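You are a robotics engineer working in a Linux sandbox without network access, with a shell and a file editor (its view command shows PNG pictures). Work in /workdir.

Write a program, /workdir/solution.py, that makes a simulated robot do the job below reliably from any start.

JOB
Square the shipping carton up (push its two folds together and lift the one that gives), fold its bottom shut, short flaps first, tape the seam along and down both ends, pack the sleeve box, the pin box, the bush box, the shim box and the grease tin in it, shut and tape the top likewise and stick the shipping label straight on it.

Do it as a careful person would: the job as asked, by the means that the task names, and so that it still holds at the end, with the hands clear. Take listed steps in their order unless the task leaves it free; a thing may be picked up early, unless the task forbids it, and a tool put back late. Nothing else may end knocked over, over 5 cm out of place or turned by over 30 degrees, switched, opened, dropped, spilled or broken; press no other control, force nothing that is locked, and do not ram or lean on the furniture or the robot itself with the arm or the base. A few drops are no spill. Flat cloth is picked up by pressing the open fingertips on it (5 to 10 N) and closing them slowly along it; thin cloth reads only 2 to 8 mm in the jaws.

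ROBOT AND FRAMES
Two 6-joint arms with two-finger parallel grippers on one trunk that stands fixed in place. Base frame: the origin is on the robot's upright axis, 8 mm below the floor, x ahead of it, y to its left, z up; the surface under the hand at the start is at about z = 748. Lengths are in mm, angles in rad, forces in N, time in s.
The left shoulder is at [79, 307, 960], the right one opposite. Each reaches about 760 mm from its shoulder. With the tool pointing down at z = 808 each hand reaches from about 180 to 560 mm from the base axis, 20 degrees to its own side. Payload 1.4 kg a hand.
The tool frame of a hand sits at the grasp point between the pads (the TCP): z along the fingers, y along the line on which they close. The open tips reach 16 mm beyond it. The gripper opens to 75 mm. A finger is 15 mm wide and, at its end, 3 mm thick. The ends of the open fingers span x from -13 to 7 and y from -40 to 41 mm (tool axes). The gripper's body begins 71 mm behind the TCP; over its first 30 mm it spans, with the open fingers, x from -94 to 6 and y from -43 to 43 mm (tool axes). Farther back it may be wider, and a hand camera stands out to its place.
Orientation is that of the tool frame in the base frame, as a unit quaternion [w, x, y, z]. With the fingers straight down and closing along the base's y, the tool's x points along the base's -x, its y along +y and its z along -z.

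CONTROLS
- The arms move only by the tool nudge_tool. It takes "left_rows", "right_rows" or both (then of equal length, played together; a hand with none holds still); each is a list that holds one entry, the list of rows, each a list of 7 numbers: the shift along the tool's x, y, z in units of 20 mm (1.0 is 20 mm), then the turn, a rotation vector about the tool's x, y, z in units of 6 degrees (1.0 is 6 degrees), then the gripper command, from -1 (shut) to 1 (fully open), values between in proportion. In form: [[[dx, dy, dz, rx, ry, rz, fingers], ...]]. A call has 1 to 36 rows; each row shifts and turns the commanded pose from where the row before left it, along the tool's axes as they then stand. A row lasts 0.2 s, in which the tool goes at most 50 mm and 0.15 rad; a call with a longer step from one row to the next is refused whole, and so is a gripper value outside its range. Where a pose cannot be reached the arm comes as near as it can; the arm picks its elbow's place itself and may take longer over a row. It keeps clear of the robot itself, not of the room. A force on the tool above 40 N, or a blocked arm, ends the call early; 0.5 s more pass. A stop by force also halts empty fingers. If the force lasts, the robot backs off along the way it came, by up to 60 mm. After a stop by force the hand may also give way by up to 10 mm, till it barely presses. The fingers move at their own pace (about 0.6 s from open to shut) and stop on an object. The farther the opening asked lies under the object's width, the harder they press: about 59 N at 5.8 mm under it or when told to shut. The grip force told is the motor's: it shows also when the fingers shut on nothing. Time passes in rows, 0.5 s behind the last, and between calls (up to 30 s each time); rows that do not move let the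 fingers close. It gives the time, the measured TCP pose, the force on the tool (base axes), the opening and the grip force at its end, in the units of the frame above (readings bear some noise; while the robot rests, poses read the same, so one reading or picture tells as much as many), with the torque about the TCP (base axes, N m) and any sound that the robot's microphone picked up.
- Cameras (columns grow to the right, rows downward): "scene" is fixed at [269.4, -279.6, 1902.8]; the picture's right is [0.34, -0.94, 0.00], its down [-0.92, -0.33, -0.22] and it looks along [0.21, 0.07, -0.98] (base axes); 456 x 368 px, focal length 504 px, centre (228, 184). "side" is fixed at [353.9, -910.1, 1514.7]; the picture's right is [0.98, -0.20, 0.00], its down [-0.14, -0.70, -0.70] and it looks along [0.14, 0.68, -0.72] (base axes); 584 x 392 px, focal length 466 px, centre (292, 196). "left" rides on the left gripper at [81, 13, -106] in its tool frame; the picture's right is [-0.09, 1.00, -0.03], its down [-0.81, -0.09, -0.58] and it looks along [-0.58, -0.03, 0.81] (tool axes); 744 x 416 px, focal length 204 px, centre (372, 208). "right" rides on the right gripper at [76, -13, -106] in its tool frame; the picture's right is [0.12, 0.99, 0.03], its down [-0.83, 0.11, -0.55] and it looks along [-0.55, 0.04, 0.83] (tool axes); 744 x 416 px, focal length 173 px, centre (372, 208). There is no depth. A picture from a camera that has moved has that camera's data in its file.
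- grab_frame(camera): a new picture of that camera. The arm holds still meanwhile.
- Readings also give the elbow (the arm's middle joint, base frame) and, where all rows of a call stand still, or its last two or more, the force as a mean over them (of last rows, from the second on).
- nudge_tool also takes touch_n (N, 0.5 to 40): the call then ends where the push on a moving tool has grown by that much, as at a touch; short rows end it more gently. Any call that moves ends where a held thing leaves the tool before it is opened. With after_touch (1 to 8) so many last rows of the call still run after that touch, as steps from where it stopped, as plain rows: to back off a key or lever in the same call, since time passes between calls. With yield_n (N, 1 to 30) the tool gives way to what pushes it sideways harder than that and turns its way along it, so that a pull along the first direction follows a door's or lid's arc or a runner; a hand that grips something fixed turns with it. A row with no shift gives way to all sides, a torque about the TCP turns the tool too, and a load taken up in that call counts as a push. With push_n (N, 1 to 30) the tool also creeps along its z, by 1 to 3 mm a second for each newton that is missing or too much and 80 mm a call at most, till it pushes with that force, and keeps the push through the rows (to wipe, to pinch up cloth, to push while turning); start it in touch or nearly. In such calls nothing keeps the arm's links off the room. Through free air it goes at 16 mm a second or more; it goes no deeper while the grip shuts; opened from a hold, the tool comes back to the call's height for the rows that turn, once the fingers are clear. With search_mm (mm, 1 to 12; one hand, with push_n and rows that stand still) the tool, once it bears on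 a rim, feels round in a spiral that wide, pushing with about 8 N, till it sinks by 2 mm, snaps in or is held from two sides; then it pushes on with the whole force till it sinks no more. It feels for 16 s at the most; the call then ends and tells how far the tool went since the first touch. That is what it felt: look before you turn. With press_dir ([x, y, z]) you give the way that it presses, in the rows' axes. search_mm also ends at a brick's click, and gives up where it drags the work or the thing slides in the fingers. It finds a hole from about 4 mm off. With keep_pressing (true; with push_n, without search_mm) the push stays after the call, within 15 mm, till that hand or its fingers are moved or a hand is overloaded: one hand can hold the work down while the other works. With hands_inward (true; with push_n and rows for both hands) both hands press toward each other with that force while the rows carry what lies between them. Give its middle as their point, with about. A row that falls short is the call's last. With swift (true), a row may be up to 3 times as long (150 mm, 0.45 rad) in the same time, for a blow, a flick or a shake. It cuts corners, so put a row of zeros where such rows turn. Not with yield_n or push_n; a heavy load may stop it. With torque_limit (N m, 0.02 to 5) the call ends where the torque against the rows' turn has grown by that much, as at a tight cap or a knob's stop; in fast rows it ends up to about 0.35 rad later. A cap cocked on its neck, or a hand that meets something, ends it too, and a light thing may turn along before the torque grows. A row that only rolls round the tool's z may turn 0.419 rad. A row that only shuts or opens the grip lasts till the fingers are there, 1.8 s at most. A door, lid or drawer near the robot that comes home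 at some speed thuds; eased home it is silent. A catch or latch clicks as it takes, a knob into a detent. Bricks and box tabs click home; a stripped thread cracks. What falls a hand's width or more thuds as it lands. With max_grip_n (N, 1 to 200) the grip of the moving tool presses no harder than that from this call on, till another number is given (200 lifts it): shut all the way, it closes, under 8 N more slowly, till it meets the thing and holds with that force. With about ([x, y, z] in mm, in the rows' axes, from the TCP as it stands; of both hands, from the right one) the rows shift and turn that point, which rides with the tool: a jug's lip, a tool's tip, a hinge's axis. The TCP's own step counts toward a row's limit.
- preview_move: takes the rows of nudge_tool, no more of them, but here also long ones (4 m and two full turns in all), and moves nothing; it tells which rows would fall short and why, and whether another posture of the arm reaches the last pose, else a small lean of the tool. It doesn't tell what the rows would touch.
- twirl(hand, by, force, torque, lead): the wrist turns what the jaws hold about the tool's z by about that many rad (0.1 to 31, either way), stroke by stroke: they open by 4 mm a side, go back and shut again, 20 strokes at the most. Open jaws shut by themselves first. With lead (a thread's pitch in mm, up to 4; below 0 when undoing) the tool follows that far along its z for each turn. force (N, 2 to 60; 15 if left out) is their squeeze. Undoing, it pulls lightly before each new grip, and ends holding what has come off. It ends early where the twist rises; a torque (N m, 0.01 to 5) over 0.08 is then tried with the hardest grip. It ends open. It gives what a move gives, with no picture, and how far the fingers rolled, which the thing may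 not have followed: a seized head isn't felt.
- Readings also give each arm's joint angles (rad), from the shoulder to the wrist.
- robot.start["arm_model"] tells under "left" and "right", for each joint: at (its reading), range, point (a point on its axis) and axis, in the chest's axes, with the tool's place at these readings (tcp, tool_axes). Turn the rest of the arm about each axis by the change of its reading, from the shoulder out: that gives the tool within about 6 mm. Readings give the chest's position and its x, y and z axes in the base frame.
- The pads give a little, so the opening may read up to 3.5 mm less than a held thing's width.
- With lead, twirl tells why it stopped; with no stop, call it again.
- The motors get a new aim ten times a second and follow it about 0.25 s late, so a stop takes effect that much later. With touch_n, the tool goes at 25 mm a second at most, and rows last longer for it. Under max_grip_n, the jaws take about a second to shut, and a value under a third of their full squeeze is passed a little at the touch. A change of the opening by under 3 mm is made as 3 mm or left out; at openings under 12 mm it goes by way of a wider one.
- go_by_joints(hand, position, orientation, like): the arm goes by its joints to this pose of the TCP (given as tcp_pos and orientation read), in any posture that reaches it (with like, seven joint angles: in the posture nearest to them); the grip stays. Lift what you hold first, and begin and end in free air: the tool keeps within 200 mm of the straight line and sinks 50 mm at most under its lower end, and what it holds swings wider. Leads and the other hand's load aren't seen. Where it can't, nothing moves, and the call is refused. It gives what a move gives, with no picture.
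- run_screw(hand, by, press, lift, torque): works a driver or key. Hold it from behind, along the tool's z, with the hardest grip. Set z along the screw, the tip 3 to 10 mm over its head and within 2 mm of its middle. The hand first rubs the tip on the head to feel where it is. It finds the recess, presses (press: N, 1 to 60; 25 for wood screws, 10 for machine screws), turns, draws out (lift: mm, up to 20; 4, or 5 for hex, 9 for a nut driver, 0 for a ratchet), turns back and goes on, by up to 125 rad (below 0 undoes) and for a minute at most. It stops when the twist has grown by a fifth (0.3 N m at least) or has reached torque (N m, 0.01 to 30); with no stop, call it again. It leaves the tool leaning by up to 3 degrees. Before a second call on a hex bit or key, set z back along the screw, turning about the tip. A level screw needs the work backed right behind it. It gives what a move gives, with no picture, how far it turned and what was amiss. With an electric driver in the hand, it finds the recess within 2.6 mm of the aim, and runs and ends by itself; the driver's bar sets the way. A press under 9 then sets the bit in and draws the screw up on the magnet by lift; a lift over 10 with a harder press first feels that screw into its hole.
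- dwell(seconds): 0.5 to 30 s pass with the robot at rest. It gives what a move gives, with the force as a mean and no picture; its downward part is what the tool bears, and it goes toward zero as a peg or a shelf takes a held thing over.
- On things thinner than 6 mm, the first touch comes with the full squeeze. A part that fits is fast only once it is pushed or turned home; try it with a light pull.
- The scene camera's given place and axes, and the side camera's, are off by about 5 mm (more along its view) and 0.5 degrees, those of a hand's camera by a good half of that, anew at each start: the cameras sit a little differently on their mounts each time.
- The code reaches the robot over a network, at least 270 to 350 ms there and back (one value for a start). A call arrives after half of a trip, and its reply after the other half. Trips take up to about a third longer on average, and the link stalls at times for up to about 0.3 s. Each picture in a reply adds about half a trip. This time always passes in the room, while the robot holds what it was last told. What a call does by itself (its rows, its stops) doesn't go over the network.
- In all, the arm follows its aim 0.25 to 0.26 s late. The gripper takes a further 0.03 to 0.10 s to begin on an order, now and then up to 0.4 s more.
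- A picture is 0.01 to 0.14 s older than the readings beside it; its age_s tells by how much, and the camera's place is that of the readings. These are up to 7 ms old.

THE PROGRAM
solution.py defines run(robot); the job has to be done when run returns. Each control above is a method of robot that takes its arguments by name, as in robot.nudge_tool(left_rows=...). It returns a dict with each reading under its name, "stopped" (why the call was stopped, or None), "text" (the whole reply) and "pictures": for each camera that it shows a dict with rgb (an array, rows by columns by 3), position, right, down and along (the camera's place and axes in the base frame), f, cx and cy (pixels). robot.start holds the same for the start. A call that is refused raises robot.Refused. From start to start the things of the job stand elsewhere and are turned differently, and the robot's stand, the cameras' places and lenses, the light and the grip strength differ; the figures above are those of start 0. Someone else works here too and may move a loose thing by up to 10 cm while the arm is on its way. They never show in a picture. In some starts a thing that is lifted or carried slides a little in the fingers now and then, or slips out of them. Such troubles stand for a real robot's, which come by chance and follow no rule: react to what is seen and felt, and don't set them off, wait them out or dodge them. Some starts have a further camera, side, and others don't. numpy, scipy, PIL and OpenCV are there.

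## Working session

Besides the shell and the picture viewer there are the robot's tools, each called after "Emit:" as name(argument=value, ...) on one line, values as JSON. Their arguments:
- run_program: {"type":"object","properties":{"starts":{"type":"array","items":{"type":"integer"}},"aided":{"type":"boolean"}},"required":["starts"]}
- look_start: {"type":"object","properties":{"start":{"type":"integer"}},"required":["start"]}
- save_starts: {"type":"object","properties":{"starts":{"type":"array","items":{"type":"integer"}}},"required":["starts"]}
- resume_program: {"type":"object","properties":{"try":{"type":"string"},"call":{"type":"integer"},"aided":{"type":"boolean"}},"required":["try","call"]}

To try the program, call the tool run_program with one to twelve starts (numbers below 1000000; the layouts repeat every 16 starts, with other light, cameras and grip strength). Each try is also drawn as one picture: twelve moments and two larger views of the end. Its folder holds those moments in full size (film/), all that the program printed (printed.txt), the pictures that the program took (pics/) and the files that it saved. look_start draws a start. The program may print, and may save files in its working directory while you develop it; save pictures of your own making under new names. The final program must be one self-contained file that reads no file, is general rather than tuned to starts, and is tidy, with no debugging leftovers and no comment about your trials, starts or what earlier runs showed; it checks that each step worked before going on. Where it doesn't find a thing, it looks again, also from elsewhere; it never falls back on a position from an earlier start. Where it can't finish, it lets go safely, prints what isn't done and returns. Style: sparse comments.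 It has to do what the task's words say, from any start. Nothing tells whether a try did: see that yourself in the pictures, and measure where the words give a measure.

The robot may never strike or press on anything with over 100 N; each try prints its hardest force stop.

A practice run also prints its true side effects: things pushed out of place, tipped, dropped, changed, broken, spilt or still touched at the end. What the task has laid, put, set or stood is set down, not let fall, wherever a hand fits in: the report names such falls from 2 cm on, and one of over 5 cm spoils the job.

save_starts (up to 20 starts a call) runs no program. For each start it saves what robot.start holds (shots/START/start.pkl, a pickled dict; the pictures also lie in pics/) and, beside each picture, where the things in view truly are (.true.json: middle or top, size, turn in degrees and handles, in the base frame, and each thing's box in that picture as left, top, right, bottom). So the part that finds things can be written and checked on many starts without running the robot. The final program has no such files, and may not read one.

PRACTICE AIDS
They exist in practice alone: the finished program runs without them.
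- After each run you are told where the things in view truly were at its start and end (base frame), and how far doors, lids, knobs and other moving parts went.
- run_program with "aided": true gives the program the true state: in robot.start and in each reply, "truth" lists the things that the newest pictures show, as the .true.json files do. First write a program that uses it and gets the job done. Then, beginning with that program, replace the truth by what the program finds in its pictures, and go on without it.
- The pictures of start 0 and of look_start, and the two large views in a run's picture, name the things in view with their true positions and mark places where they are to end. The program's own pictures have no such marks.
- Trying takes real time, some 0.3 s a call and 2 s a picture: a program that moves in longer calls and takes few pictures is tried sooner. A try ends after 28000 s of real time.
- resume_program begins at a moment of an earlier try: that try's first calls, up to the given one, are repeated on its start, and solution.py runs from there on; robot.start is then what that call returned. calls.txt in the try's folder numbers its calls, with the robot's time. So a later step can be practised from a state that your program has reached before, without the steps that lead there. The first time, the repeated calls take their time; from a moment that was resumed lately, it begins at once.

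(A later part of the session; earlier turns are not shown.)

```bash
cd /workdir && sed -n 1,400p src/job.py
```

```text
def roller_at(point, pull, lean, hold):
    """The tool's pose for the gun's roller at this point, with the handle leant (degrees) the way of the pull."""
    down = -math.cos(lean * DEG) * EZ - math.sin(lean * DEG) * pull
    R = frame(cross(EZ, pull), down)
    return point + R @ (hold[0] - ROLLER), R @ hold[1], 0


def roller_edge(hold):
    return (ROLLER - hold[0]) @ hold[1], EZ @ hold[1]


def attempts(done, complaint, count=4):
    """Goes round till something is done."""
    for attempt in range(count + 1):
        if done():
            return
        if attempt == count:
            raise Failure(complaint)
        yield attempt


WORK = Gun.hold(20, 180)
FINGER_RIDGES = np.array([(x, y, -40) for x in (0, -35) for y in (-9, 9)])


class Packer(Handler):
    def drag(self, way, yaw):
        """Slides and turns (degrees) the flat carton under the open fingertips."""
        carton, right = self.carton, self.right
        path = [carton.p + t * way + (body - carton.p) @ turn(t * yaw * DEG * EZ).T
                for t in (0.3, 0.6, 1) for body in carton.bodies()]

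        def pose(t, heading, tilt, across):
            point = carton.p + t * way + across * turn(t * yaw * DEG * EZ) @ carton.ahead + 6.3 * EZ
            return tip_at(point, hand(level(heading + t * yaw), tilt), 75, TIP + 5 * EX)

        style = self.arrange(lambda *style: [(path, {"right": pose(t, *style)}) for t in (0, 1)],
                             (-40, 0, -40), (70, 20, 40), "slide the carton", path)
        self.withdraw(self.left)
        self.travel(right, *shifted(pose(0, *style), 30 * EZ))
        self.go(right, pose(0, *style), at(push=-12 * EZ), at(push=5 * unit(way) - 12 * EZ), speed=40)
        end = pose(1, *style)
        for _ in range(3):
            self.go(right, at(right.aim[0] + (end[0] - right.p) * (1, 1, 0), end[1]), speed=40, spin=0.15, rest=1)
            note("dragged", right.p - end[0], ang("w"))
        self.go(right, (*end, -12 * EZ), at(push=NO_PUSH), shifted(end, 40 * EZ))
        before, carton.p, carton.R = copy.copy(carton), carton.p + way, turn(yaw * DEG * EZ) @ carton.R
        self.watch(before, opening=0)

    def square(self):
        carton, least = self.carton, 90.5
        for _ in attempts(lambda: carton.opening > least * DEG, "the carton does not stay square", 10):
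            least -= 1.5 * (carton.opening > 80 * DEG)
            if carton.opening < 8 * DEG:
                self.lay_ready()
            self.push_over()

    def lay_ready(self):
        """Brings the flat carton's folds within reach, and across the right arm, which is too stiff lengthwise."""
        def wish(x, y, yaw):
            # It turns under the fingertips only while it slides.
            return 1 + min((math.hypot(x, y) - 5 * abs(yaw)) / 30, (yaw - self.carton.turn_to(-18) / DEG) / 22)

        for enough in (0.5, 0.4, 0.3):
            x, y, yaw = self.site(self.carton, Packer.push_over, (-100, -140, -28), (170, 140, 28), enough, wish)
            if math.hypot(x, y) < 8:
                break
            self.drag(vec(x, y, 0), yaw)

    def push_over(self):
        """Holds the lower layer by the left fold, and lifts the right fold and pushes it over toward that."""
        carton, left, right = self.carton, self.left, self.right
        c, u, v, flat = carton.origin(), carton.R[:, 0], carton.R[:, 1], carton.opening < 8 * DEG
        first, last = max(1, carton.opening / DEG - 3), 80 if flat else 146
        shapes = {angle: carton.opened(angle + 1).bodies() for angle in (first, 134, 90, 60)}
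        run_up = 16 * u + 30 * EZ if flat else 32 * u

        def pin(along, tilt, lean):
            return tip_at(c + along * u - max(108, 125 - first / 2) * v + CARD * EZ, hand(v, tilt, lean, 90))

        def scoop(angle, across, lean, heading, roll):
            R = turn(heading * DEG * EZ) @ hand(v, 0, lean, roll)
            radial, radius = math.cos(angle * DEG) * u + math.sin(angle * DEG) * EZ, max(130, 146 - angle / 2)
            point = c + 110 * u + across * v + CARD * EZ + radius * radial - 6 * cross(radial, v)
            return tip_at(point, R, 75, TIP - 40.5 * EY)

        def plan(*style):
            yield shapes[first], {"left": (*shifted(pin(*style[:3]), -15 * v * flat), -12 * EZ)}
            for angle, blocks in shapes.items():
                yield blocks, {"left": pin(*style[:3]),
                               "right": shifted(scoop(angle, *style[3:]), 16 * u * (angle == first))}
            yield shapes[first], {"right": shifted(scoop(first, *style[3:]), run_up)}
            if flat:
                yield (), {"right": shifted(scoop(25, *style[3:]), 32 * u + 12 * v)}

        def arc(start, end):
            return [scoop(angle, *style[3:]) for angle in np.linspace(start, end, 2 + int(abs(end - start) / 10))[1:]]

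        style = self.arrange(plan, (12 if flat else -20, 30, -25, -36, 34, -30, -20),
                             (30, 36 + first / 3, 10, -20, 50, 20, 20), "square the carton", shapes[134] + 25 * EZ)
        reached = first
        if self.pin_down(pin(*style[:3]), v, flat):
            pose, pinned = scoop(first, *style[3:]), left.p[2]
            self.travel(right, *shifted(pose, run_up))
            self.go(right, shifted(pose, 16 * u), speed=30)
            self.settle(right, within=1)
            self.go(right, shifted(pose, 14 * u - 5 * EZ), shifted(pose, -9 * u - 5 * EZ), speed=20, rest=1)
            note("scoop1", (right.p - pose[0]) @ carton.R, ang("w"))
            while reached < last and -2.5 < left.p[2] - pinned < 4:
                start, reached = reached, min(last, reached + 7 + reached / 3)
                self.go(right, *arc(start, reached), speed=min(70, 20 + reached))
                note("  ", round(reached), round(left.p[2] - pinned, 1), (right.p - right.aim[0]) @ carton.R, ang("w"))
            self.robot.dwell(seconds=2 if flat else 10)
            start, reached = reached, max(first, 0.75 * reached - 19)
            self.go(right, *arc(start, reached), speed=70)
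            self.go(right, shifted(scoop(reached, *style[3:]), 45 * u), speed=25)
        self.go(left, at(push=NO_PUSH), at(left.aim[0] + 25 * EZ - (30 if reached > 8 else 5) * v))
        left.idle = right.idle = True
        vars(carton).update(vars(carton.opened(reached + 1)))
        self.watch(*map(carton.opened, (2, 25, 55, 85)), opening=0.15)

    def pin_down(self, pose, inward, flat):
        """Presses the left fingertips on the lower flap; of a flat carton only a rim stands out, which is felt for."""
        left = self.left

        def press(pose):
            self.go(left, pose, speed=20, rest=1)
            touch = left.p[2]
            self.go(left, at(push=1.5 * inward - 12 * EZ), rest=2)
            note("  pin", touch - pose[0][2], left.p - pose[0], ang("w"))
            return touch, left.p[2]

        self.travel(left, *shifted(pose, 25 * EZ - 20 * inward))
        if not flat:
            self.go(left, shifted(pose, 8 * EZ - 5 * inward), speed=40)
            self.settle(left)
            press(shifted(pose, -5 * EZ))
            return True
        touch, table = press(shifted(pose, -12 * EZ - 15 * inward))
        pose = shifted(pose, (touch + CARD + 4.5 - pose[0][2]) * EZ)
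        for _ in range(4):
            self.go(left, at(push=NO_PUSH), at(left.aim[0] + 16 * EZ), shifted(pose, -15 * inward),
                    shifted(pose, -8 * inward), speed=40)
            self.settle(left, within=1)
            self.go(left, shifted(pose, 6 * inward), speed=20, rest=1)
            note("pin0", (left.p - pose[0]) @ self.carton.R)
            step = press(shifted(pose, 7 * inward - 9 * EZ))[1] - table
            note("step", round(step, 1))
            if 1.8 < step < 5.5:
                return True
            pose = shifted(pose, np.clip(CARD - step, -1.5, 1) * EZ + 4 * inward)
        return False

    def tip_up(self, x, y, heading):
        """Stands the lying carton on its far end: lifts its upper flap, carries it pinched and eases it over."""
        carton, arm = self.carton, self.right
        u, v, yaw = carton.seam, carton.ahead, carton.turn_to(heading)
        own = carton.bodies() - carton.p
        flap = int(np.argmax(own.mean(1) @ (EZ - v)))
        far, near, half = (own @ v).max(), (own @ v).min(), own[..., 2].max()
        heel, tip = far * v - half * EZ, (near + 22) * v + (half - CARD / 2) * EZ
        first, last = carton.p + heel, vec(x, y, self.rig.table) - turn(yaw * EZ) @ (half * v)
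        stages = {}
        for angle in (0, 8, 16, 25, 32, 37, 42, 47, 52, 55, 65, 74, 82, 90):
            t = np.clip((angle - 32) / 20, 0, 1)
            R = turn(t * yaw * EZ) @ turn(-angle * DEG * u)
            p = first + t * (last - first) - R @ heel + 25 * (25 < angle < 55) * EZ
            stages[angle] = p, R, p + np.delete(own, flap, axis=0) @ R.T

        def pose(angle, style, opening, back=0):
            p, R, _ = stages[angle]
            along, heading = style
            askew = turn((angle - np.clip(angle, 25, 65)) * DEG * u)
            return tip_at(p + R @ (tip + along * u - back * v),
                          R @ askew @ hand(v, 90, heading, -90 * SIGN[arm.side]), opening)

        def plan(*style):
            yield 0.97 - abs(style[0] - 3) / 45
            for angle, opening, back in ((0, 40, 31), (90, 40, 30), (65, 0, 0), (52, 0, 0), (32, 0, 0), (25, 0, 0),
                                         (0, 40, 0)):
                yield stages[angle][2], {arm.side: pose(angle, style, opening, back)}

        style = self.arrange(plan, (-50, -40), (50, 40), "stand the carton up",
                             [body for p, R, _ in list(stages.values())[4:] for body in p + own @ R.T])
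        self.travel(arm, *pose(0, style, 40, 31))
        self.go(arm, pose(0, style, 40), speed=50)
        self.settle(arm)
        self.go(arm, *[pose(a, style, 16) for a in (0, 8, 16, 25)], speed=50, rest=1)
        self.grip(arm, 0)
        note(ang("w"), arm.p - arm.aim[0], arm.gap)
        reached, before = 25, copy.copy(carton)
        if arm.gap > 1:
            self.go(arm, at(push=1.7 * EZ), *[pose(a, style, 0) for a in (32, 37, 42, 47, 52)],
                    speed=70, spin=0.3, rest=1)
            self.settle(arm, within=4)
            note(ang("w"), arm.p - arm.aim[0], arm.gap)
            reached = 52
        if arm.gap > 1:
            self.go(arm, (*pose(55, style, 0), NO_PUSH), pose(65, style, 0), pose(74, style, 0), speed=45, spin=0.3)
            note(ang("w"), arm.p - arm.aim[0], arm.gap)
            reached = 74
        if arm.gap > 1:
            self.go(arm, pose(82, style, 16), pose(90, style, 16), speed=45, spin=0.3, rest=1)
            reached = 90
        self.go(arm, at(opening=40, push=NO_PUSH), at(), pose(reached, style, 40, 35), speed=60)
        arm.idle = True
        carton.p, carton.R = stages[90][0], stages[90][1] @ carton.R
        self.watch(*[before] * (reached < 90), opening=0.1, flaps=0.1)

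    def shift(self, x, y, heading, within=21):
        """Slides the standing carton."""
        carton = self.carton
        for _ in range(3):
            yaw, way = carton.turn_to(heading), vec(x, y, carton.p[2]) - carton.p
            if np.linalg.norm(way) < within and abs(yaw) < within / 3 * DEG:
                break
            self.clasp([(carton.p + t * way, turn(t * yaw * EZ), 0) for t in np.linspace(0, 1, 5)], 6 + carton.upper,
                       (75, 0, 5), (80, 0, 27))

    def lay_over(self):
        """Rolls the standing carton onto its far side."""
        carton = self.carton
        held, stages = carton.p - 20 * carton.ahead, []
        for angle in range(0, 91, 15):
            R = turn(-angle * DEG * carton.seam)
            p = held + 0.6 * angle * carton.ahead
            p[2] = self.rig.table - ((carton.bodies() - held) @ R.T)[..., 2].min() + 8 * (0 < angle < 60)
            stages.append((p, R, 0.9 * (0 < angle < 90)))
        self.clasp(stages, 7, (78, 0, 0), (88, 90, 0))

    def clasp(self, stages, squeeze, low, high):
        """Moves the carton between the left pads and the right fingertips through (held point, turn, lift) stages."""
        carton = self.carton
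        u, v, held = carton.seam, carton.ahead, stages[0][0]
        path = [p + (carton.bodies() - held) @ R.T for p, R, _ in stages]
        yaws = [math.atan2(R @ u @ v, R @ u @ u) for _, R, _ in stages]

        def hands(k, style, off=0, force=squeeze):
            p, R, lift = stages[k]
            pitch, spin, up, tilt, lean, roll, follow = style
            pads = R @ turn(spin * DEG * u) @ hand(u, pitch)
            prop = turn((yaws[-1] / 2 + follow * (yaws[k] - yaws[-1] / 2)) * EZ) @ hand(v, tilt, lean, -roll)
            return {"left": (*tip_at(p + up * EZ - (116 + off) * R @ u, pads, 50), lift * EZ + force * R @ u),
                    "right": (*tip_at(p + up * EZ + (117 + off) * R @ u, prop), lift * EZ - force * R @ u)}

        def plan(*style):
            for k in range(len(stages) - 1, -1, -2):
                yield path[k], hands(k, style)
            for k in (0, -1):
                yield path[k], hands(k, style, 25, 0)

        style = self.arrange(plan, (*low, 0, 25, 0, 0), (*high, 70, 70, 110, 1), "move the carton", np.vstack(path))
        for side, arm in self.arms.items():
            self.travel(arm, *hands(0, style, 25)[side][:3])
        self.move(**hands(0, style, 8, 0), speed=50)
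        self.settle(*self.arms.values())
        self.both([hands(0, style, 0, force) for force in range(squeeze + 1)], speed=20)
        for k in range(1, len(stages)):
            self.both([hands(k, style)], speed=50, spin=0.3, rest=1)
        note(ang("w"), self.left.p - self.left.aim[0], self.right.p - self.right.aim[0])
        self.both([hands(-1, style, 0, force) for force in range(squeeze, -1, -1)] + [hands(-1, style, 25, 0)],
                  speed=40)
        self.left.idle = self.right.idle = True
        before, (p, R, _) = copy.copy(carton), stages[-1]
        carton.p, carton.R = p + R @ (carton.p - held), R @ carton.R
        self.watch(before)

    def true_up(self):
        """Pushes the standing carton's two sharper edges together, each between the fingertips of a hand."""
        carton, skew = self.carton, np.sign(90 * DEG - self.carton.opening)

        def corner(opening):
            point = carton.R @ (LENGTH * EX + skew * WIDTH * vec(math.cos(opening), 0, math.sin(opening))) / 2
            return point * np.sign(point @ carton.seam)

        def fork(s, radius, force, tilt, lean, roll):
            R = hand(carton.ahead, tilt, s * lean, -s * roll)
            span = abs(R[:, 1] @ cross(EZ, out))
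            return *tip_at(carton.p + 35 * EZ + s * (radius + 16 - 18 * span) * out, R, 36), -s * force * out

        def hands(style, radius, force=0):
            return {"left": fork(-1, radius, force, *style[:3]), "right": fork(1, radius, force, *style[3:])}

        def plan(*style):
            for _, R, *_ in hands(style, first).values():
                yield 1.3 * abs(R[:, 1] @ cross(EZ, out)) - 1.5 * abs(R[:, 1] @ out) - 0.2
            for blocks, radius in ((carton.bodies(), first + 25), (carton.bodies(), first), ((), last)):
                yield blocks, hands(style, radius)

        out = unit(corner(carton.opening))
        first, last = np.linalg.norm([corner(carton.opening), corner(90 * DEG)], axis=1)
        style = self.arrange(plan, (-30, 10, -110) * 2, (70, 75, 130) * 2, "true the carton up")
        for side, arm in self.arms.items():
            self.travel(arm, *hands(style, first + 25)[side][:3])
        self.both([hands(style, first), hands(style, last, 1.1)], speed=20, rest=1)
        self.settle(*self.arms.values(), within=3)
        note("  true", ang("w"))
        self.both([hands(style, last + 5), hands(style, first + 25)], speed=30)
        self.left.idle = self.right.idle = True
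        before, carton.opening = copy.copy(carton), 90 * DEG
        carton.R = turn(cross(unit(corner(90 * DEG)), out)) @ carton.R
        self.watch(before, opening=0.1)

    def bend(self, poses, first, last, force):
        """Follows the flaps from their first angles (one for each hand), pushing as hard as they turn out to need."""
        arms = [self.arms[side] for side in first]
        floor = vec(*first.values())
        angles, forces, asked = floor, np.full(len(arms), force), floor.min()
        for _ in range(13):
            steps = np.linspace(asked, min(last, angles.min() + 12 + asked / 6), 5)[1:]
            asked = steps[-1]
            self.move(**{side: [poses(side, max(a, first[side]), 0, f * min(1, max(a, first[side]) / 12))
                                for a in steps]
                         for side, f in zip(first, forces)}, speed=40, rest=1)
            lag = vec(*[(arm.aim[0] - arm.p) @ unit(arm.push) for arm in arms])
            angles, forces = np.maximum(asked, floor) - lag, np.clip(forces + 0.09 * lag, 0.4 * force, 2 * force)
            note(" ", round(asked), angles, forces, ang("lbf", "rbf", "fbf", "kbf") if not self.carton.upper else ang("ltf", "rtf", "ftf", "ktf"))
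            if asked == last and angles.min() > last - 3:
                break
        return np.minimum(angles, last)

    def crease(self, toward, goal, force, slope, low, high, aid=None):
        """Folds two opposite flaps at once, so that the pushes cancel. The right hand's flap faces this way."""
        carton, before, ahead = self.carton, copy.deepcopy(self.carton), self.carton.ahead
        hinges = {side: carton.hinge(s * toward) for side, s in SIGN.items()}
        numbers = [hinge[0] for hinge in hinges.values()]
        start = min(0, *carton.flaps[carton.upper, numbers] / DEG + 5)
        whole = carton.bodies()
        rest = np.delete(whole, [3 * k + 1 + carton.upper for k in numbers + [1, 3]], axis=0)

        def plough(style, side):
            """The tool's axes, and its leading finger edge as inward + i upward and along the seam."""
            s = SIGN[side]
            tilt, lean, roll = np.reshape(style[1:], (2, 3))[int(s > 0)]
            R = hand(ahead, tilt, s * lean, -s * roll)
            edge = min(FINGER_RIDGES @ R.T, key=lambda edge: math.atan2(edge[2], -s * edge @ toward))
            return R, edge @ (1j * EZ - s * toward), edge @ carton.seam

        def pose(style, side, angle, off=0, force=0):
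            s, (R, edge, along), tilt = SIGN[side], plough(style, side), max(0, slope - angle) * DEG
            point = on_flap(hinges[side], angle, FLAP - 19 * math.cos(tilt), 19 * math.sin(tilt))
            point += (s * style[0] * min(1, 0.4 + angle / 80) - 19 * along / abs(edge) * (slope > 30)) * carton.seam
            point -= 55 * carton.seam * bool(aid and s < 0)
            inward = -hinges[side][2] * math.cos(max(slope, angle) * DEG) - EZ * math.sin(max(slope, angle) * DEG)
            return *tip_at(point - (off + 3) * inward, R), force * inward

        def plan(*style):
            yield 1 - style[0] / 80
            for side in SIGN if slope > 30 else ():
                yield 1.1 - abs(90 - np.angle(plough(style, side)[1], deg=True) - slope) / 15
            for blocks, angle, off in ((rest, goal, 0), (whole, start, 20), (rest, 0.6 * goal - 15, 20), (rest, 30, 0),
                                       (rest, 55, 0)):
                yield blocks, {side: pose(style, side, angle, off) for side in SIGN}
            for up in (0, 70) if aid else ():
                yield (), {"left": pose(style, "left", aid), "right": self.bar(up)}

        def touch(*sides):
            for side in sides:
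                self.travel(self.arms[side], *poses(side, start, 20)[:3])
            self.move(**{side: poses(side, start, 8) for side in sides}, speed=40)
            self.settle(*[self.arms[side] for side in sides])
            self.move(**{side: poses(side, 0) for side in sides}, speed=20)

        poses = functools.partial(pose, self.arrange(plan, low, high, "fold the flaps"))
        if aid:
            away = self.hold_down(numbers[0], aid, [poses("left", 0, 20), poses("left", aid)])
            touch("left")
            self.bend(poses, {"left": 0}, aid, force)
            carton.flaps[carton.upper, numbers[0]] = aid * DEG
            self.go(self.right, at(push=NO_PUSH), away, speed=70)
            note("away", ang("ltf", "rtf", "ftf", "ktf"))
            touch("right")
        else:
            touch("left", "right")
        reached = self.bend(poses, {"left": aid or 0, "right": 0}, goal, force)
        self.robot.dwell(seconds=4)
        back = np.linspace(goal, 0.6 * goal - 15, 6)
        self.move(**{side: [poses(side, a, 0, force * max(0, 1 - k / 3)) for k, a in enumerate(back)]
                     + [poses(side, back[-1], 25)] for side in SIGN}, speed=50)
        self.left.idle = self.right.idle = True
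        doubts = np.zeros((2, 4))
        carton.flaps[carton.upper, numbers], doubts[carton.upper] = 0.59 * reached * DEG, 0.15
        self.watch(before, flaps=doubts)
        stayed = np.linalg.norm(carton.p - before.p) < 30 and carton.seam @ before.seam > math.cos(0.25)
        return stayed and carton.flaps[carton.upper, numbers].min() > (0.59 * goal - 14) * DEG

    def hold_down(self, number, angle, helpers):
        """Lays the right fingers along both short flaps, clear of a long flap at this angle; gives the way out."""
        carton, right = self.carton, self.right
        ajar = self.obstacles()
        carton.flaps[carton.upper, 1::2] = 88 * DEG
        flaps = carton.flaps.copy()
        flaps[carton.upper] = np.roll([angle, 150, -7, 150], number) * DEG
        blocks = carton.bodies(flaps=flaps)

        def plan(*style):
            for up in (-10, 30, 70):
                yield blocks, {"right": self.bar(up, *style)}
            for helper in helpers:
                yield (), {"right": self.bar(0, *style), "left": helper}
```

```bash
cd /workdir && cat src/sight.py && python3 -c "
from PIL import Image
import glob
ims=[Image.open(f).convert('RGB') for f in sorted(glob.glob('runs/108_start210/pics/*.png'))]
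W=744*2
o=Image.new('RGB',(W,416+368*2))
o.paste(ims[0].rotate(180),(0,0));o.paste(ims[1].rotate(180),(744,0));o.paste(ims[2].resize((912,736)),(0,416))
o.save('v/m.png')
"
```

```text
MIDDLE = vec(520, -170, 0)


class Observer(Planner):
    def __init__(self, robot):
        super().__init__(robot)
        self.bench, self.leaflet, self.label, self.gun, self.items = Bench(), Leaflet(), Label(), Gun(), goods()
        self.standing, self.carton = [], None

    def obstacles(self, *without):
        without += self.left.load, self.right.load
        return [body for thing in self.standing if thing not in without for body in thing.bodies()]

    def loose(self):
        return [thing for thing in (self.gun, *self.items)
                if thing in self.standing and thing not in (self.left.load, self.right.load)]

    def view(self, camera):
        """A new picture. Things in whose place it shows bare table have gone astray."""
        view = View(self.rig, camera, self.robot.grab_frame(camera=camera)["pictures"][camera], self.arms[camera].gap)
        for thing in self.loose():
            thing.astray |= evidence([view], thing.top(), thing.colour, TABLE).mean() < -0.55
        return view

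    def look_for_strays(self):
        for thing in self.loose():
            if thing.astray:
                note("ASTRAY", thing.name)
                self.locate(thing)

    def outlooks(self, arm, target, distance, blocks, slant=0.5, count=60):
        """Free postures from which the arm's camera looks down at the target, past the fingers."""
        seat, axes = self.rig.mount[arm.side]
        clearance, chance, found = self.judge(arm, blocks), np.random.default_rng(0), []
        for _ in range(150 * count):
            sight = unit(vec(*chance.normal(0, slant, 2), -1))
            R = frame(sight, chance.normal(size=3)) @ turn(vec(-0.33, 0, 0) + chance.normal(0, 0.06, 3)) @ axes.T
            eye = target - distance * chance.uniform(0.85, 1.2) * sight
            q = self.rig.posture(arm.side, eye - R @ seat, R, exact=False)
            if margin(q) > 0.12 and clearance(q) > 30:
                found.append(q)
                if len(found) == count:
                    break
        return found

    def view_from(self, arm, q, blocks=None):
        self.travel(arm, *self.rig.tool(arm.side, q), blocks=blocks)
        arm.idle = True
        return self.view(arm.side)

    def look_at(self, target, distance):
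        """Two views of the target, by both hands where they can."""
        views = []
        for arm in (self.right, self.left) * 2:
            wanted = len(views) < 2 and not arm.load
            choices = wanted and self.outlooks(arm, target, distance, self.obstacles(), count=15)
            if choices:
                apart = 1.8 * any(view.name == arm.side for view in views)
                views.append(self.view_from(arm, choices[np.abs(cdist([arm.wanted], choices) - apart).argmin()]))
        return views or self.sweep()

    def sweep(self):
        """Pictures of the whole table from high up."""
        if self.standing:
            self.withdraw(self.left, self.right)
        views = []
        for turned, tilt in ((-1, 20), (0, 8), (1, 20)):
            headings = {"left": 33 * turned - 16, "right": 40 * turned - 3}
            self.swing(**{side: (vec(60, -300 * SIGN[side], 1000 + 2 * tilt) + 290 * level(heading),
                                 hand(level(0.6 * heading), tilt), 0) for side, heading in headings.items()})
            views += [self.view(side) for side in SIGN]
        self.left.idle = self.right.idle = True
        return views

    def calibrate(self):
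        """Looks at the flat carton from many postures, and learns from its outline where the hands truly are."""
        rig, views = self.rig, self.sweep()
        for side in SIGN:
            rig.learn_tints([view for view in views if view.name == side])
        grid = level_grid(MIDDLE + rig.table * EZ, 600, 10)
        _, *flat = match(evidence(views, grid, *CARTON_RIM), grid, flat_carton((0, 0, 0)), np.arange(-175, 0, 5) * DEG)
        prior, reaches = (rig.state, rig.weight), (30, 30, 25, 20, 12, 8, 5, 3, 2.5, 2.5)
        flat, seen = fit(views, flat_carton, flat, (30, 30, 0.1), CARTON_RIM, reaches, True)
        if seen < 0.4:
            raise Failure("the flat carton is not to be seen")
        self.find(self.bench, views, reach=1100)
        self.find(self.leaflet, views)
        blocks = [*(self.bench.bodies() + 90 * EZ), *(self.leaflet.bodies() - 30 * EX)]
        middle = flat_carton(flat).mean((0, 1)) + rig.table * EZ
        for arm in (self.right, self.left):
            choices = np.array(self.outlooks(arm, middle, 330, blocks, 0.6, 150))
            picked = [choices[0]]
            while len(picked) < 10:
                picked.append(choices[cdist(choices, picked, w=(9, 2, 1, 1, 1, 0.4)).min(1).argmax()])
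            while picked:
                views.append(self.view_from(arm, picked.pop(cdist([arm.wanted], picked).argmin()), blocks))
            self.withdraw(arm)
        rig.state, rig.weight = prior
        flat, seen = fit(views, flat_carton, flat, (30, 30, 0.1), CARTON_RIM, reaches, True)
        note("flat", flat / (1, 1, DEG), round(seen, 2), round(rig.table, 1))
        R = turn(flat[2] * EZ)
        self.carton = Carton(vec(*flat[:2], rig.table) + R @ vec(75, 0, 6.3), R)
        return views

    def survey(self):
        prior = self.rig.state, self.rig.weight
        for _ in range(3):
            self.rig.state, self.rig.weight = prior
            views = self.calibrate()
            latest = copy.copy(self.carton)
            stayed = latest.track(views[-2:])
            note("stayed", round(stayed, 2), latest.p - self.carton.p)
            if stayed > 0.5 and np.linalg.norm(latest.p - self.carton.p) < 5:
                break
        self.standing.append(self.carton)
        self.find(self.bench, views, reach=1100)
        for thing in (self.leaflet, self.label, self.gun, *self.items):
            if not self.find(thing, views):
                self.locate(thing)

    def find(self, thing, views, centre=MIDDLE, reach=700):
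        def allowed(grid):
            if thing is self.bench:
                return True
            balls = np.c_[grid.reshape(-1, 3)[:, :2], np.full((grid.size // 3, 2), (self.rig.table + 13, 12))]
            free = Room(self.obstacles(thing)).distances(balls).reshape(grid.shape[:2]) > 0
            return free & (self.bench.inland(grid) > 0)

        guesses = []
        for yaws in np.array_split(thing.yaws, thing.guesses):
            guess = copy.copy(thing)
            guess.scale = 1.0
            guesses.append((guess.seek(views, centre, reach, allowed, yaws),
                            guess.track(views, 0.04 * (thing in self.items)), guess))
        if len(guesses) > 4: note("  guesses", np.round([g[:2] for g in guesses], 2).tolist())
        score, seen, best = max(guesses, key=lambda guess: sum(guess[:2]))
        vars(thing).update(vars(best), astray=False)
        note(" ", thing.name, vec(*thing.p[:2], turn_of(thing.R)[2] / DEG), f"{score:.2f} {seen:.2f} {thing.scale:.3f}")
        found = score > 0.15 and seen > 0.28 or thing is self.bench
        if found and thing not in self.standing:
            self.standing.append(thing)
        return found

    def locate(self, thing):
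        """Looks for a thing round its last place, and then over the whole table."""
        last = thing.p
        for distance, reach in ((260, 140), (380, 300)):
            if self.find(thing, self.look_at(last, distance), last, reach):
                return
        if not self.find(thing, self.sweep()):
            raise Failure(f"the {thing.name} is not to be found")

    def watch(self, *others, **doubts):
        """Finds the carton in the state that it should have, or in one of the others."""
        for distance in (330, 420):
            views = self.look_at(self.carton.p, distance)
            guesses = [copy.copy(carton) for carton in (self.carton, self.carton, *others)]
            for guess in guesses[1:]:
                guess.seek(views)
            seen = [guess.track(views, **doubts) + 0.03 * (guess is guesses[0]) for guess in guesses]
            best = guesses[np.argmax(seen)]
            note("watch", best.p, (best.p - self.carton.p)[:2], round(turn_of(best.R @ self.carton.R.T)[2] / DEG, 1), round(best.opening / DEG, 1), (best.flaps[best.upper] / DEG).round(), np.round(seen, 2).tolist(), ang("w"))
            if max(seen) > 0.45:
                return vars(self.carton).update(vars(best))
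        raise Failure("the carton is not to be made out")
```

View /workdir/v/m.png

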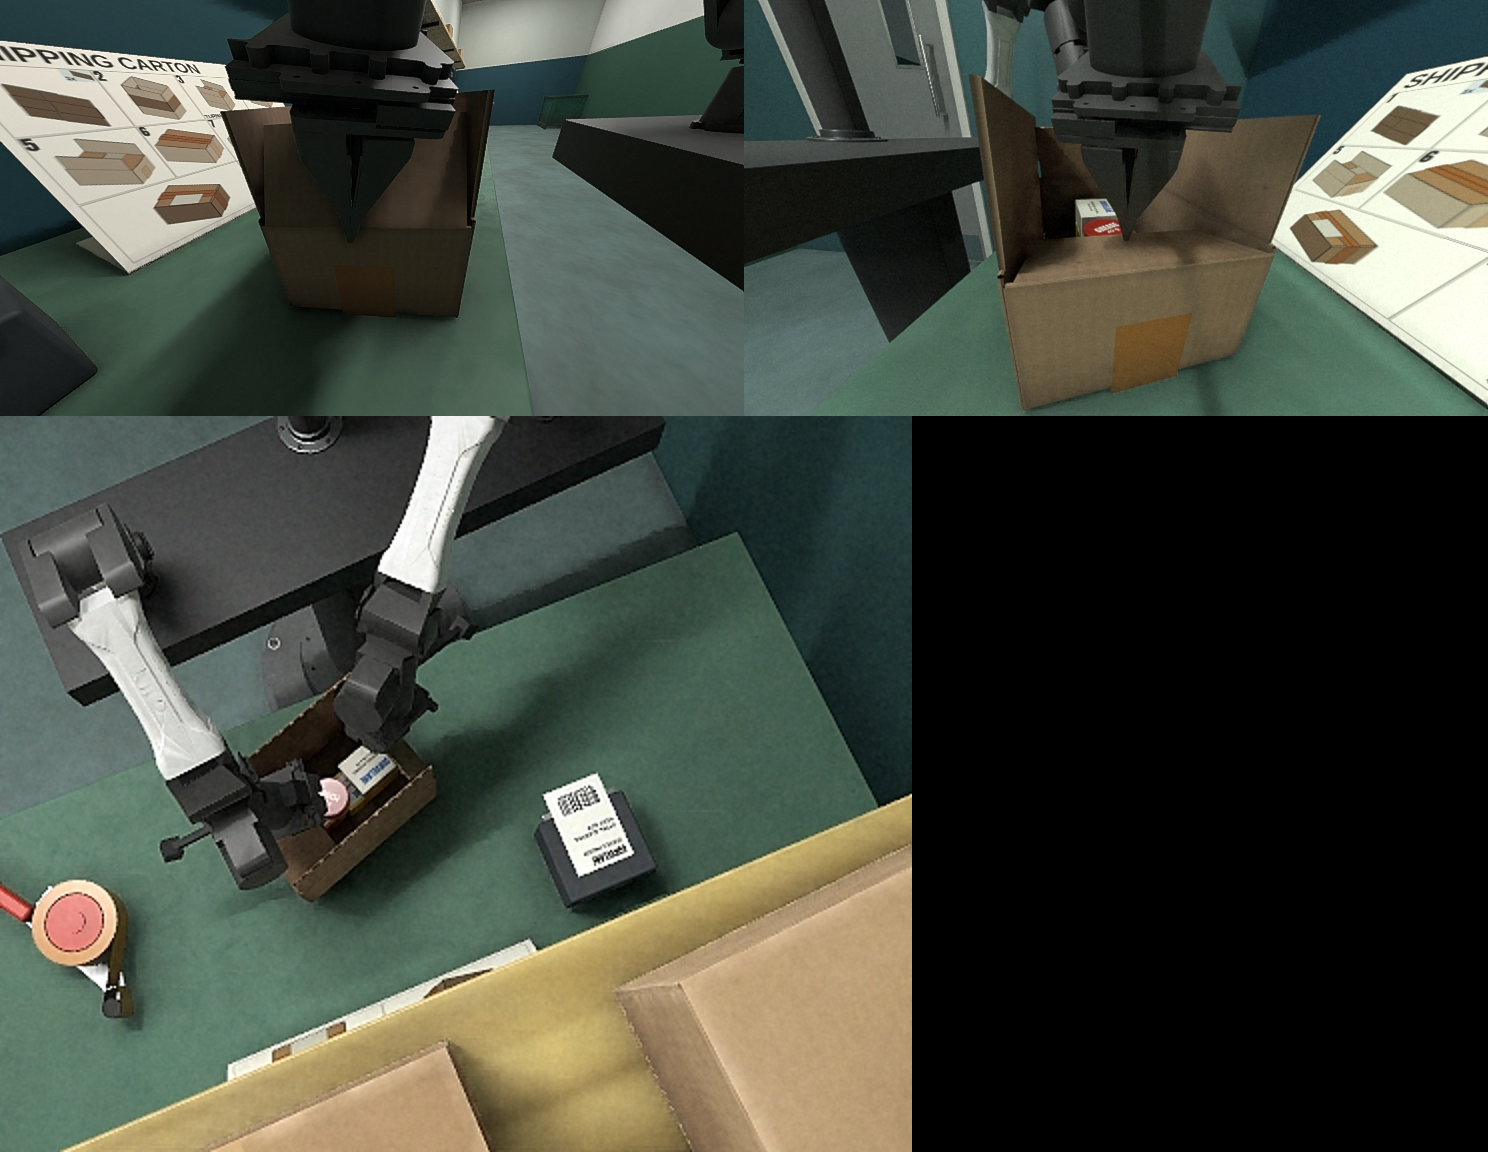

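```bash
cd /workdir && sed -n 400,730p src/job.py
```

```text
                yield (), {"right": self.bar(0, *style), "left": helper}

        style = self.arrange(plan, (-60, -24, -30, -22), (-52, 20, 6, 8), "hold the short flaps down", least=-0.2)
        self.travel(right, *self.bar(70, *style), blocks=ajar)
        self.settle(right, within=2.5)
        self.go(right, (*self.bar(0, *style), -5 * EZ), speed=40, rest=1)
        note("bar", right.p - right.aim[0], ang("ltf", "rtf", "ftf", "ktf"))
        return self.bar(70, *style)

    def bar(self, up, along=-52, across=-3, tilt=-15, heading=-6):
        carton = self.carton
        R = turn(-tilt * DEG * carton.seam) @ turn(heading * DEG * EZ) @ hand(carton.seam, -40)
        return tip_at(carton.p + along * carton.seam + across * carton.ahead + (44 + up) * EZ, R)

    def fold_short_flaps(self):
        goal = 102 if self.carton.upper else 150
        return self.crease(self.carton.seam, goal, 3.8, 14, (0, *(-10, 15, 60) * 2), (0, *(40, 32, 120) * 2))

    def fold_long_flaps(self):
        aid = 38 if self.carton.upper and self.carton.flaps[1, ::2].max() < 20 * DEG else None
        return self.crease(-self.carton.ahead, 90, 5.2, 58, (0, 10, 48, 50, -35, 10, -30),
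                           (40, 55, 65, 130, 10, 65, 50), aid)

    def make_room(self, step):
        """Slides the standing carton aside where a step would be cramped."""
        carton = self.carton
        x, y, yaw = self.site(copy.deepcopy(carton), step, (-50, -60, -12), (50, 60, 12), 0.1)
        with contextlib.suppress(NoRoom):
            self.shift(*carton.p[:2] + (x, y), yaw - carton.turn_to(0) / DEG, 9)

    def shut(self):
        def folded():
            self.make_room(fold)
            return fold(self)

        self.make_room(Packer.fold_short_flaps)
        for _ in attempts(lambda: abs(self.carton.opening / DEG - 90) < 4 or self.carton.upper,
                          "the carton does not stay square"):
            self.true_up()
        for fold in (Packer.fold_short_flaps, Packer.fold_long_flaps):
            for _ in attempts(folded, "the flaps do not stay folded", 2):
                self.shift(*self.spot, 35)

    def pack(self):
        shim, tin, sleeve, pin, bush = self.items
        floor = 2 * CARD
        for item, side in ((sleeve, -1), (pin, 1)):
            self.stow(item, side * (item.size[0] / 2 + 4), floor)
        for item, side in ((tin, 0), (bush, -1), (shim, 1)):
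            self.stow(item, side * (item.size[0] / 2 + tin.size[0] / 2 + 6), floor + pin.size[2])
        self.watch(flaps=[[0], [0.15]])

    @persistent
    def stow(self, item, along, height):
        """Sets the item on the carton's middle line."""
        carton, right = self.carton, self.right
        blocks = carton.bodies()
        goal = item.moved(vec(*carton.p[:2], self.rig.table + height) + along * carton.seam, frame(EZ, carton.seam))

        def way_in(opening, hold, sway, swing):
            return [goal.moved(goal.p + sway * min(1, up / 50) * carton.seam,
                               turn(swing * DEG * max(0, up - 40) / 140 * carton.seam) @ goal.R).held(hold, opening, up)
                    for up in (195 - height, 110, 70, 40, 0)]

        def entry(tilt, flip, offset, sway, swing):
            yield 1 - abs(offset) / 2
            yield (LENGTH / 2 - abs(along + sway) - item.size[0] / 2 - 3) / 8
            for pose in way_in(item.width + 8, item.hold(tilt, 180 * (flip > 0), 0, offset), sway, swing):
                yield blocks, {"right": pose}

        tilt, flip, offset, *style = self.arrange(entry, (-20 if item.round else 8, -1, -1, -12, 0), (30, 1, 1, 12, 16),
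                                                  f"pack the {item.name}", least=-0.4)
        hold = functools.partial(item.hold, tilt, offset=offset)
        self.fetch(item, hold, (-180, 180))
        right.hold = hold(180 * (flip > 0))
        self.travel(right, *way_in(0, right.hold, *style)[0])
        self.check_hold(right)
        try:
            self.settle(right, within=2.5)
            self.go(right, *way_in(0, right.hold, *style)[:4], speed=70)
            self.put(right, goal, item.width + 8)
        except Missed:
            note("SLIPPED in the carton")
            right.unload()
        self.standing.remove(item)
        way_out = way_in(right.opening, right.hold, *style)[2::-1]
        self.go(right, *[pose for pose in way_out if pose[0][2] > right.aim[0][2] - 5], speed=100)
        right.idle = True
        shown = evidence([self.view("right")], goal.top(), item.colour, BROWN).mean()
        note("  packed", round(shown, 2))
        if shown < -0.4:
            raise Missed(f"the {item.name} is not in the carton")

    def tape(self):
        """Rolls the gun up the right end, along the seam and down the left end; the left hand holds the carton."""
        carton, left, right = self.carton, self.left, self.right
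        pull, far, top = -carton.seam, carton.ahead, carton.p + 50 * EZ
        flaps = carton.flaps.copy()
        flaps[carton.upper] = 90 * DEG
        blocks = carton.bodies(flaps=flaps)
        around = [*blocks, *self.obstacles(carton)]
        right.edge = roller_edge(right.hold)
        error, low = np.zeros(3), -41 if carton.upper else -51

        def roller(along, up, lean, push=NO_PUSH):
            return *roller_at(top + error + along * pull + up * EZ, pull, lean, right.hold), push

        def straddle(up, along, heading, tilt, opening=50):
            return tip_at(top + along * pull + up * EZ, hand(turn(heading * DEG * EZ) @ -pull, tilt), opening,
                          TIP + 5 * EX)

        def steady(up, along, across, heading, tilt, roll):
            R = hand(turn(heading * DEG * EZ) @ -pull, tilt, 0, roll)
            return tip_at(top + along * pull + across * far + up * EZ, R, 0, TIP + 5 * EX)

        def plan(*style):
            for spot in ((128, low - 6, 55, -5 * pull), (128, 0, 55, -5 * pull), (88, 14, 52, -6 * EZ), (134, -20, 55),
                         (190, low, 25)):
                yield blocks, {"right": roller(*spot), "left": (*steady(3, *style[3:]), -22 * EZ)}
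            for spot in ((-150, low, -3), (-45, 14, 10, -6 * EZ), (-128, 0, -3, 5 * pull)):
                yield blocks, {"right": roller(*spot), "left": (*straddle(3, *style[:3]), -16 * EZ)}
            yield blocks, {"left": straddle(62, *style[:3], 70)}
            yield blocks, {"right": roller(20, 14, 28), "left": shifted(steady(25, *style[3:]), 25 * far)}

        def tell(tag):
            r = right.tip - top
            note(" ", tag, vec(r @ pull, r[2], r @ far), ang(), [l for l in self.last["text"].split("\n") if "heard" in l])

        def roll(along, up, lean, push):
            self.go(right, roller(along, up, lean, push), speed=30, spin=0.2, rest=1)
            tell((along, up))
            miss = top + along * pull + up * EZ - right.tip
            if abs(miss @ unit(push)) > 16:
                raise Missed("the roller has left the carton")
            error[:] += 0.6 * (miss - (miss @ unit(push)) * unit(push))

        style = self.arrange(plan, (15, -20, 35, -40, 30, -70, 35, -40), (65, 20, 62, 50, 50, 0, 68, 40),
                             "tape the seam")
        self.travel(left, *straddle(62, *style[:3], 70))
        self.settle(left)
        self.go(left, straddle(36, *style[:3], 70), (*straddle(0, *style[:3]), -16 * EZ), speed=25, rest=1)
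        self.raise_gun(right)
        self.travel(right, *roller(-150, low, -3)[:3], around)
        self.check_hold(right)
        self.heard, right.edge = [], roller_edge(right.hold)
        for attempt in attempts(lambda: self.heard, "the tape does not stick", 3):
            self.go(right, at(push=NO_PUSH), at(right.aim[0] - 8 * attempt * pull), roller(-134, low, -3), speed=30)
            self.settle(right)
            self.go(right, roller(-126, low, -3), at(push=(5 + attempt) * pull), speed=20, rest=2)
            tell("on")
            roll(-126, -10 + 3 * attempt, -3, (5 + attempt) * pull)
        self.go(right, roller(-126, 0, -3, 4 * pull), roller(-122, 20, 0, 2 * pull), roller(-80, 20, 5),
                speed=25, rest=1)
        self.settle(right, within=3)
        tell("over")
        self.go(right, roller(-80, 12, 5), at(push=-6 * EZ), speed=20, rest=1)
        tell("top")
        error += (right.tip - top - error - 10 * EZ) * EZ
        roll(-80, 12, 5, -6 * EZ)
        roll(-45, 12, 10, -6 * EZ)
        self.go(left, at(push=NO_PUSH), shifted(straddle(30, *style[:3]), 20 * pull))
        self.travel(left, *shifted(steady(25, *style[3:]), 25 * far), around)
        for along, lean in ((0, 22), (50, 38), (88, 52)):
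            roll(along, 12, lean, -6 * EZ)
        under_edge = min(-18, right.tip[2] - top[2] - 29)
        self.go(left, steady(15, *style[3:]), steady(0, *style[3:]), at(push=-22 * EZ), speed=40)
        for along, force in ((105, 5), (112, 4), (119, 3), (126, 2)):
            self.go(right, roller(along, 12, 55, -force * EZ), speed=20, spin=0.2, rest=1)
            tell(along)
            if right.tip[2] < top[2]:
                break
        error *= 0
        self.go(right, roller(134, under_edge, 55), speed=25, rest=1)
        self.settle(right, within=3)
        self.go(left, (*steady(0, *style[3:]), -22 * EZ), speed=40)
        tell("off")
        self.go(right, roller(126, under_edge, 55), speed=25)
        for up in (under_edge, -34, low - 6):
            roll(126, up, 55, -5 * pull)
        self.go(right, roller(135, low - 6, 45), roller(170, low, 20), roller(240, low, 10), speed=60, spin=0.3, rest=1)
        tell("cut")
        self.go(left, at(push=NO_PUSH), steady(40, *style[3:]))
        right.edge, left.idle = FINGER_EDGE, True
        if 11 * "rip" + "snap" not in "".join(self.heard) or self.heard[-1] != "snap":
            raise Missed("the tape has not run out whole")
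        carton.flaps = flaps

    @persistent
    def take_gun(self, gun):
        self.fetch(gun, lambda heading: WORK, (180, 180), self.reserved)
        self.right.idle = True

    @persistent
    def stick(self, label):
        """Lays the label along the front flap, free end first, and presses it on."""
        left, right, carton = self.left, self.right, self.carton
        blocks = carton.bodies()
        goal, u = carton.p + 50 * EZ - 34 * carton.R[:, 2], carton.seam

        def grasp(along, tilt, lean, roll):
            return hand(along, tilt, lean, math.copysign(90, roll))

        def pinch(back, up, opening, *style):
            return tip_at(label.p - (42 + back) * label.R[:, 1] + (75 + up) * EZ, grasp(label.R[:, 1], *style), opening)

        def lay(angle, opening, back, _, *style):
            point = goal + (57 - back - 101 * math.cos(angle * DEG)) * u + 101 * math.sin(angle * DEG) * EZ
            return tip_at(point, grasp(u, 62, *style), opening)

        def dab(along, up, heading, tilt, roll):
            return tip_at(goal + along * u + up * EZ, hand(level(heading), tilt, 0, roll))

        def plan(*style):
            yield 1 - abs(style[1]) / 60
            for back, up in ((35, 0), (0, 0), (20, 100)):
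                yield blocks, {"left": pinch(back, up, 30, *style[:3])}
            yield blocks, {"left": shifted(lay(50, 0, 0, *style[:3]), 45 * EZ)}
            for along in (45, 0):
                yield blocks, {"right": dab(along, 2, *style[3:]), "left": lay(4, 0, 0, *style[:3])}

        def press(along):
            self.go(right, at(push=NO_PUSH), at(right.aim[0] + 12 * EZ), dab(along, 12, *style[3:]),
                    dab(along, 0, *style[3:]), at(push=-8 * EZ), speed=40, rest=3)

        style = self.arrange(plan, (60, -36, -1, 0, 0, -90), (90, 36, 1.1, 120, 35, 90), "stick the label on")
        self.travel(left, *pinch(30, 70, 30, *style[:3]))
        self.confirm(left, label)
        self.go(left, pinch(35, 0, 30, *style[:3]), rest=1)
        self.settle(left)
        self.go(left, pinch(0, 0, 30, *style[:3]), speed=40, rest=1)
        self.settle(left)
        self.grip(left, 0)
        self.go(left, *[pinch(back, up, 0, *style[:3]) for back, up in ((0, 15), (5, 35), (15, 70), (20, 110))],
                speed=40, rest=1)
        bare = evidence([self.view("left")], label.top(), DARK, PALE | TABLE).mean()
        note("  bare", round(bare, 2), left.gap)
        if bare < 0:
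            raise Missed("the label has not come off the feeder")
        left.carried = placed(np.c_[np.linspace((0, 20, -12), (0, 85, -45), 3), np.full(3, 38)], TIP,
                              left.aim[1].T @ label.R)
        self.travel(left, *shifted(lay(50, 0, 0, *style[:3]), 45 * EZ))
        left.unload()
        self.settle(left)
        snap("left", tag="label")
        self.go(left, *[lay(a, 0, 0, *style[:3]) for a in (50, 40, 30, 20, 10, 4)], speed=35, rest=1)
        self.settle(left)
        self.travel(right, *dab(45, 25, *style[3:]))
        self.settle(right)
        for along in (45, 22, 0):
            press(along)
        self.go(left, lay(7, 10, 0, *style[:3]), rest=3)
        self.go(left, lay(7, 10, 40, *style[:3]), speed=30, rest=1)
        self.withdraw(left)
        for along in (-22, -45):
            press(along)
        self.go(right, at(push=NO_PUSH), dab(-45, 60, *style[3:]))
        right.idle = True
        stuck = label.moved(goal, frame(EZ, carton.ahead))
        stuck.looks = [label.looks[0] + 25 * EZ]
        seen = stuck.track(self.look_at(goal, 260))
        note("label", round(seen, 2), (stuck.p - goal) @ stuck.R, round(stuck.R[:, 0] @ u / DEG, 1))
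        if seen < 0.3 or abs(stuck.R[:, 0] @ u) > 8 * DEG:
            raise Failure("the label does not lie straight on the carton")

    def stick_label(self):
        self.stick(self.label)

    def lay_out(self):
        """Decides where the carton is to be folded and taped, and clears that part of the table."""
        self.home = copy.copy(self.gun)
        far = max(0, 77 - self.bench.inland(vec(400, -170, 0)))
        self.spot = vec(420 + far, far - 185, 6 - far / 8)
        self.tape_spot = vec(452 + far / 2, min(-215, self.label.p[1] - 205), 40)
        ghost = Carton(self.carton.p, self.carton.R, 90)
        ghost.flaps[0] = 90 * DEG
        self.reserved = [block(vec(0, -440, self.rig.table), 800 * EX, 560 * EY, 100 * EZ)]
        self.clear(cubes(ghost.placed(*self.spot, self.rig.table, 270).solid() + (0, 0, 0, 55)), self.gun)

    def stand_up(self, turned=0):
        spot = self.spot + (0, 0, turned)
        for _ in attempts(lambda: not self.carton.lying, "the carton does not stand up"):
            self.tip_up(*spot)
        self.shift(*spot, 35)

    def turn_for_tape(self):
        self.shift(*self.tape_spot)

    @persistent
    def seal(self, gun, put_away):
        carton = self.carton
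        if self.right.load:
            self.set_aside(gun)
            self.watch()
        with contextlib.suppress(NoRoom):
            self.turn_for_tape()
        self.take_gun(gun)
        ajar = copy.deepcopy(carton)
        self.tape()
        put_away(gun)
        self.watch(ajar, flaps=0.1)
        if carton.flaps[carton.upper, ::2].min() < 65 * DEG:
            raise Missed("the tape does not hold")

    def seal_bottom(self):
        self.seal(self.gun, self.set_aside)

    def seal_top(self):
        self.seal(self.gun, self.return_gun)

    def turn_over(self):
        carton, spot = self.carton, vec(max(440, self.spot[0]), -200, 8)
        spot += self.site(carton.placed(*spot, self.rig.table), Packer.lay_over, (-25, -110, -10), (40, 50, 12))
        self.spot += self.site(carton.placed(*self.spot, self.rig.table, 180), Packer.turn_for_tape,
                               (-25, -55, -6), (25, 10, 6), 0.25)
        for _ in attempts(lambda: carton.upper, "the carton does not turn over"):
            self.shift(*spot)
            self.lay_over()
            if carton.lying:
                self.stand_up(12)

    def return_gun(self, gun):
        home = self.home
        try:
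            for _ in attempts(lambda: not self.right.load and np.abs(gun.solid() - home.solid()).max() < 40,
                              "it slips"):
                self.put_back(gun, home)
                self.locate(gun)
        except Failure as trouble:
            print(f"The tape gun is not back in its place: {trouble}.")
            if self.right.load:
                self.set_aside(gun)
```

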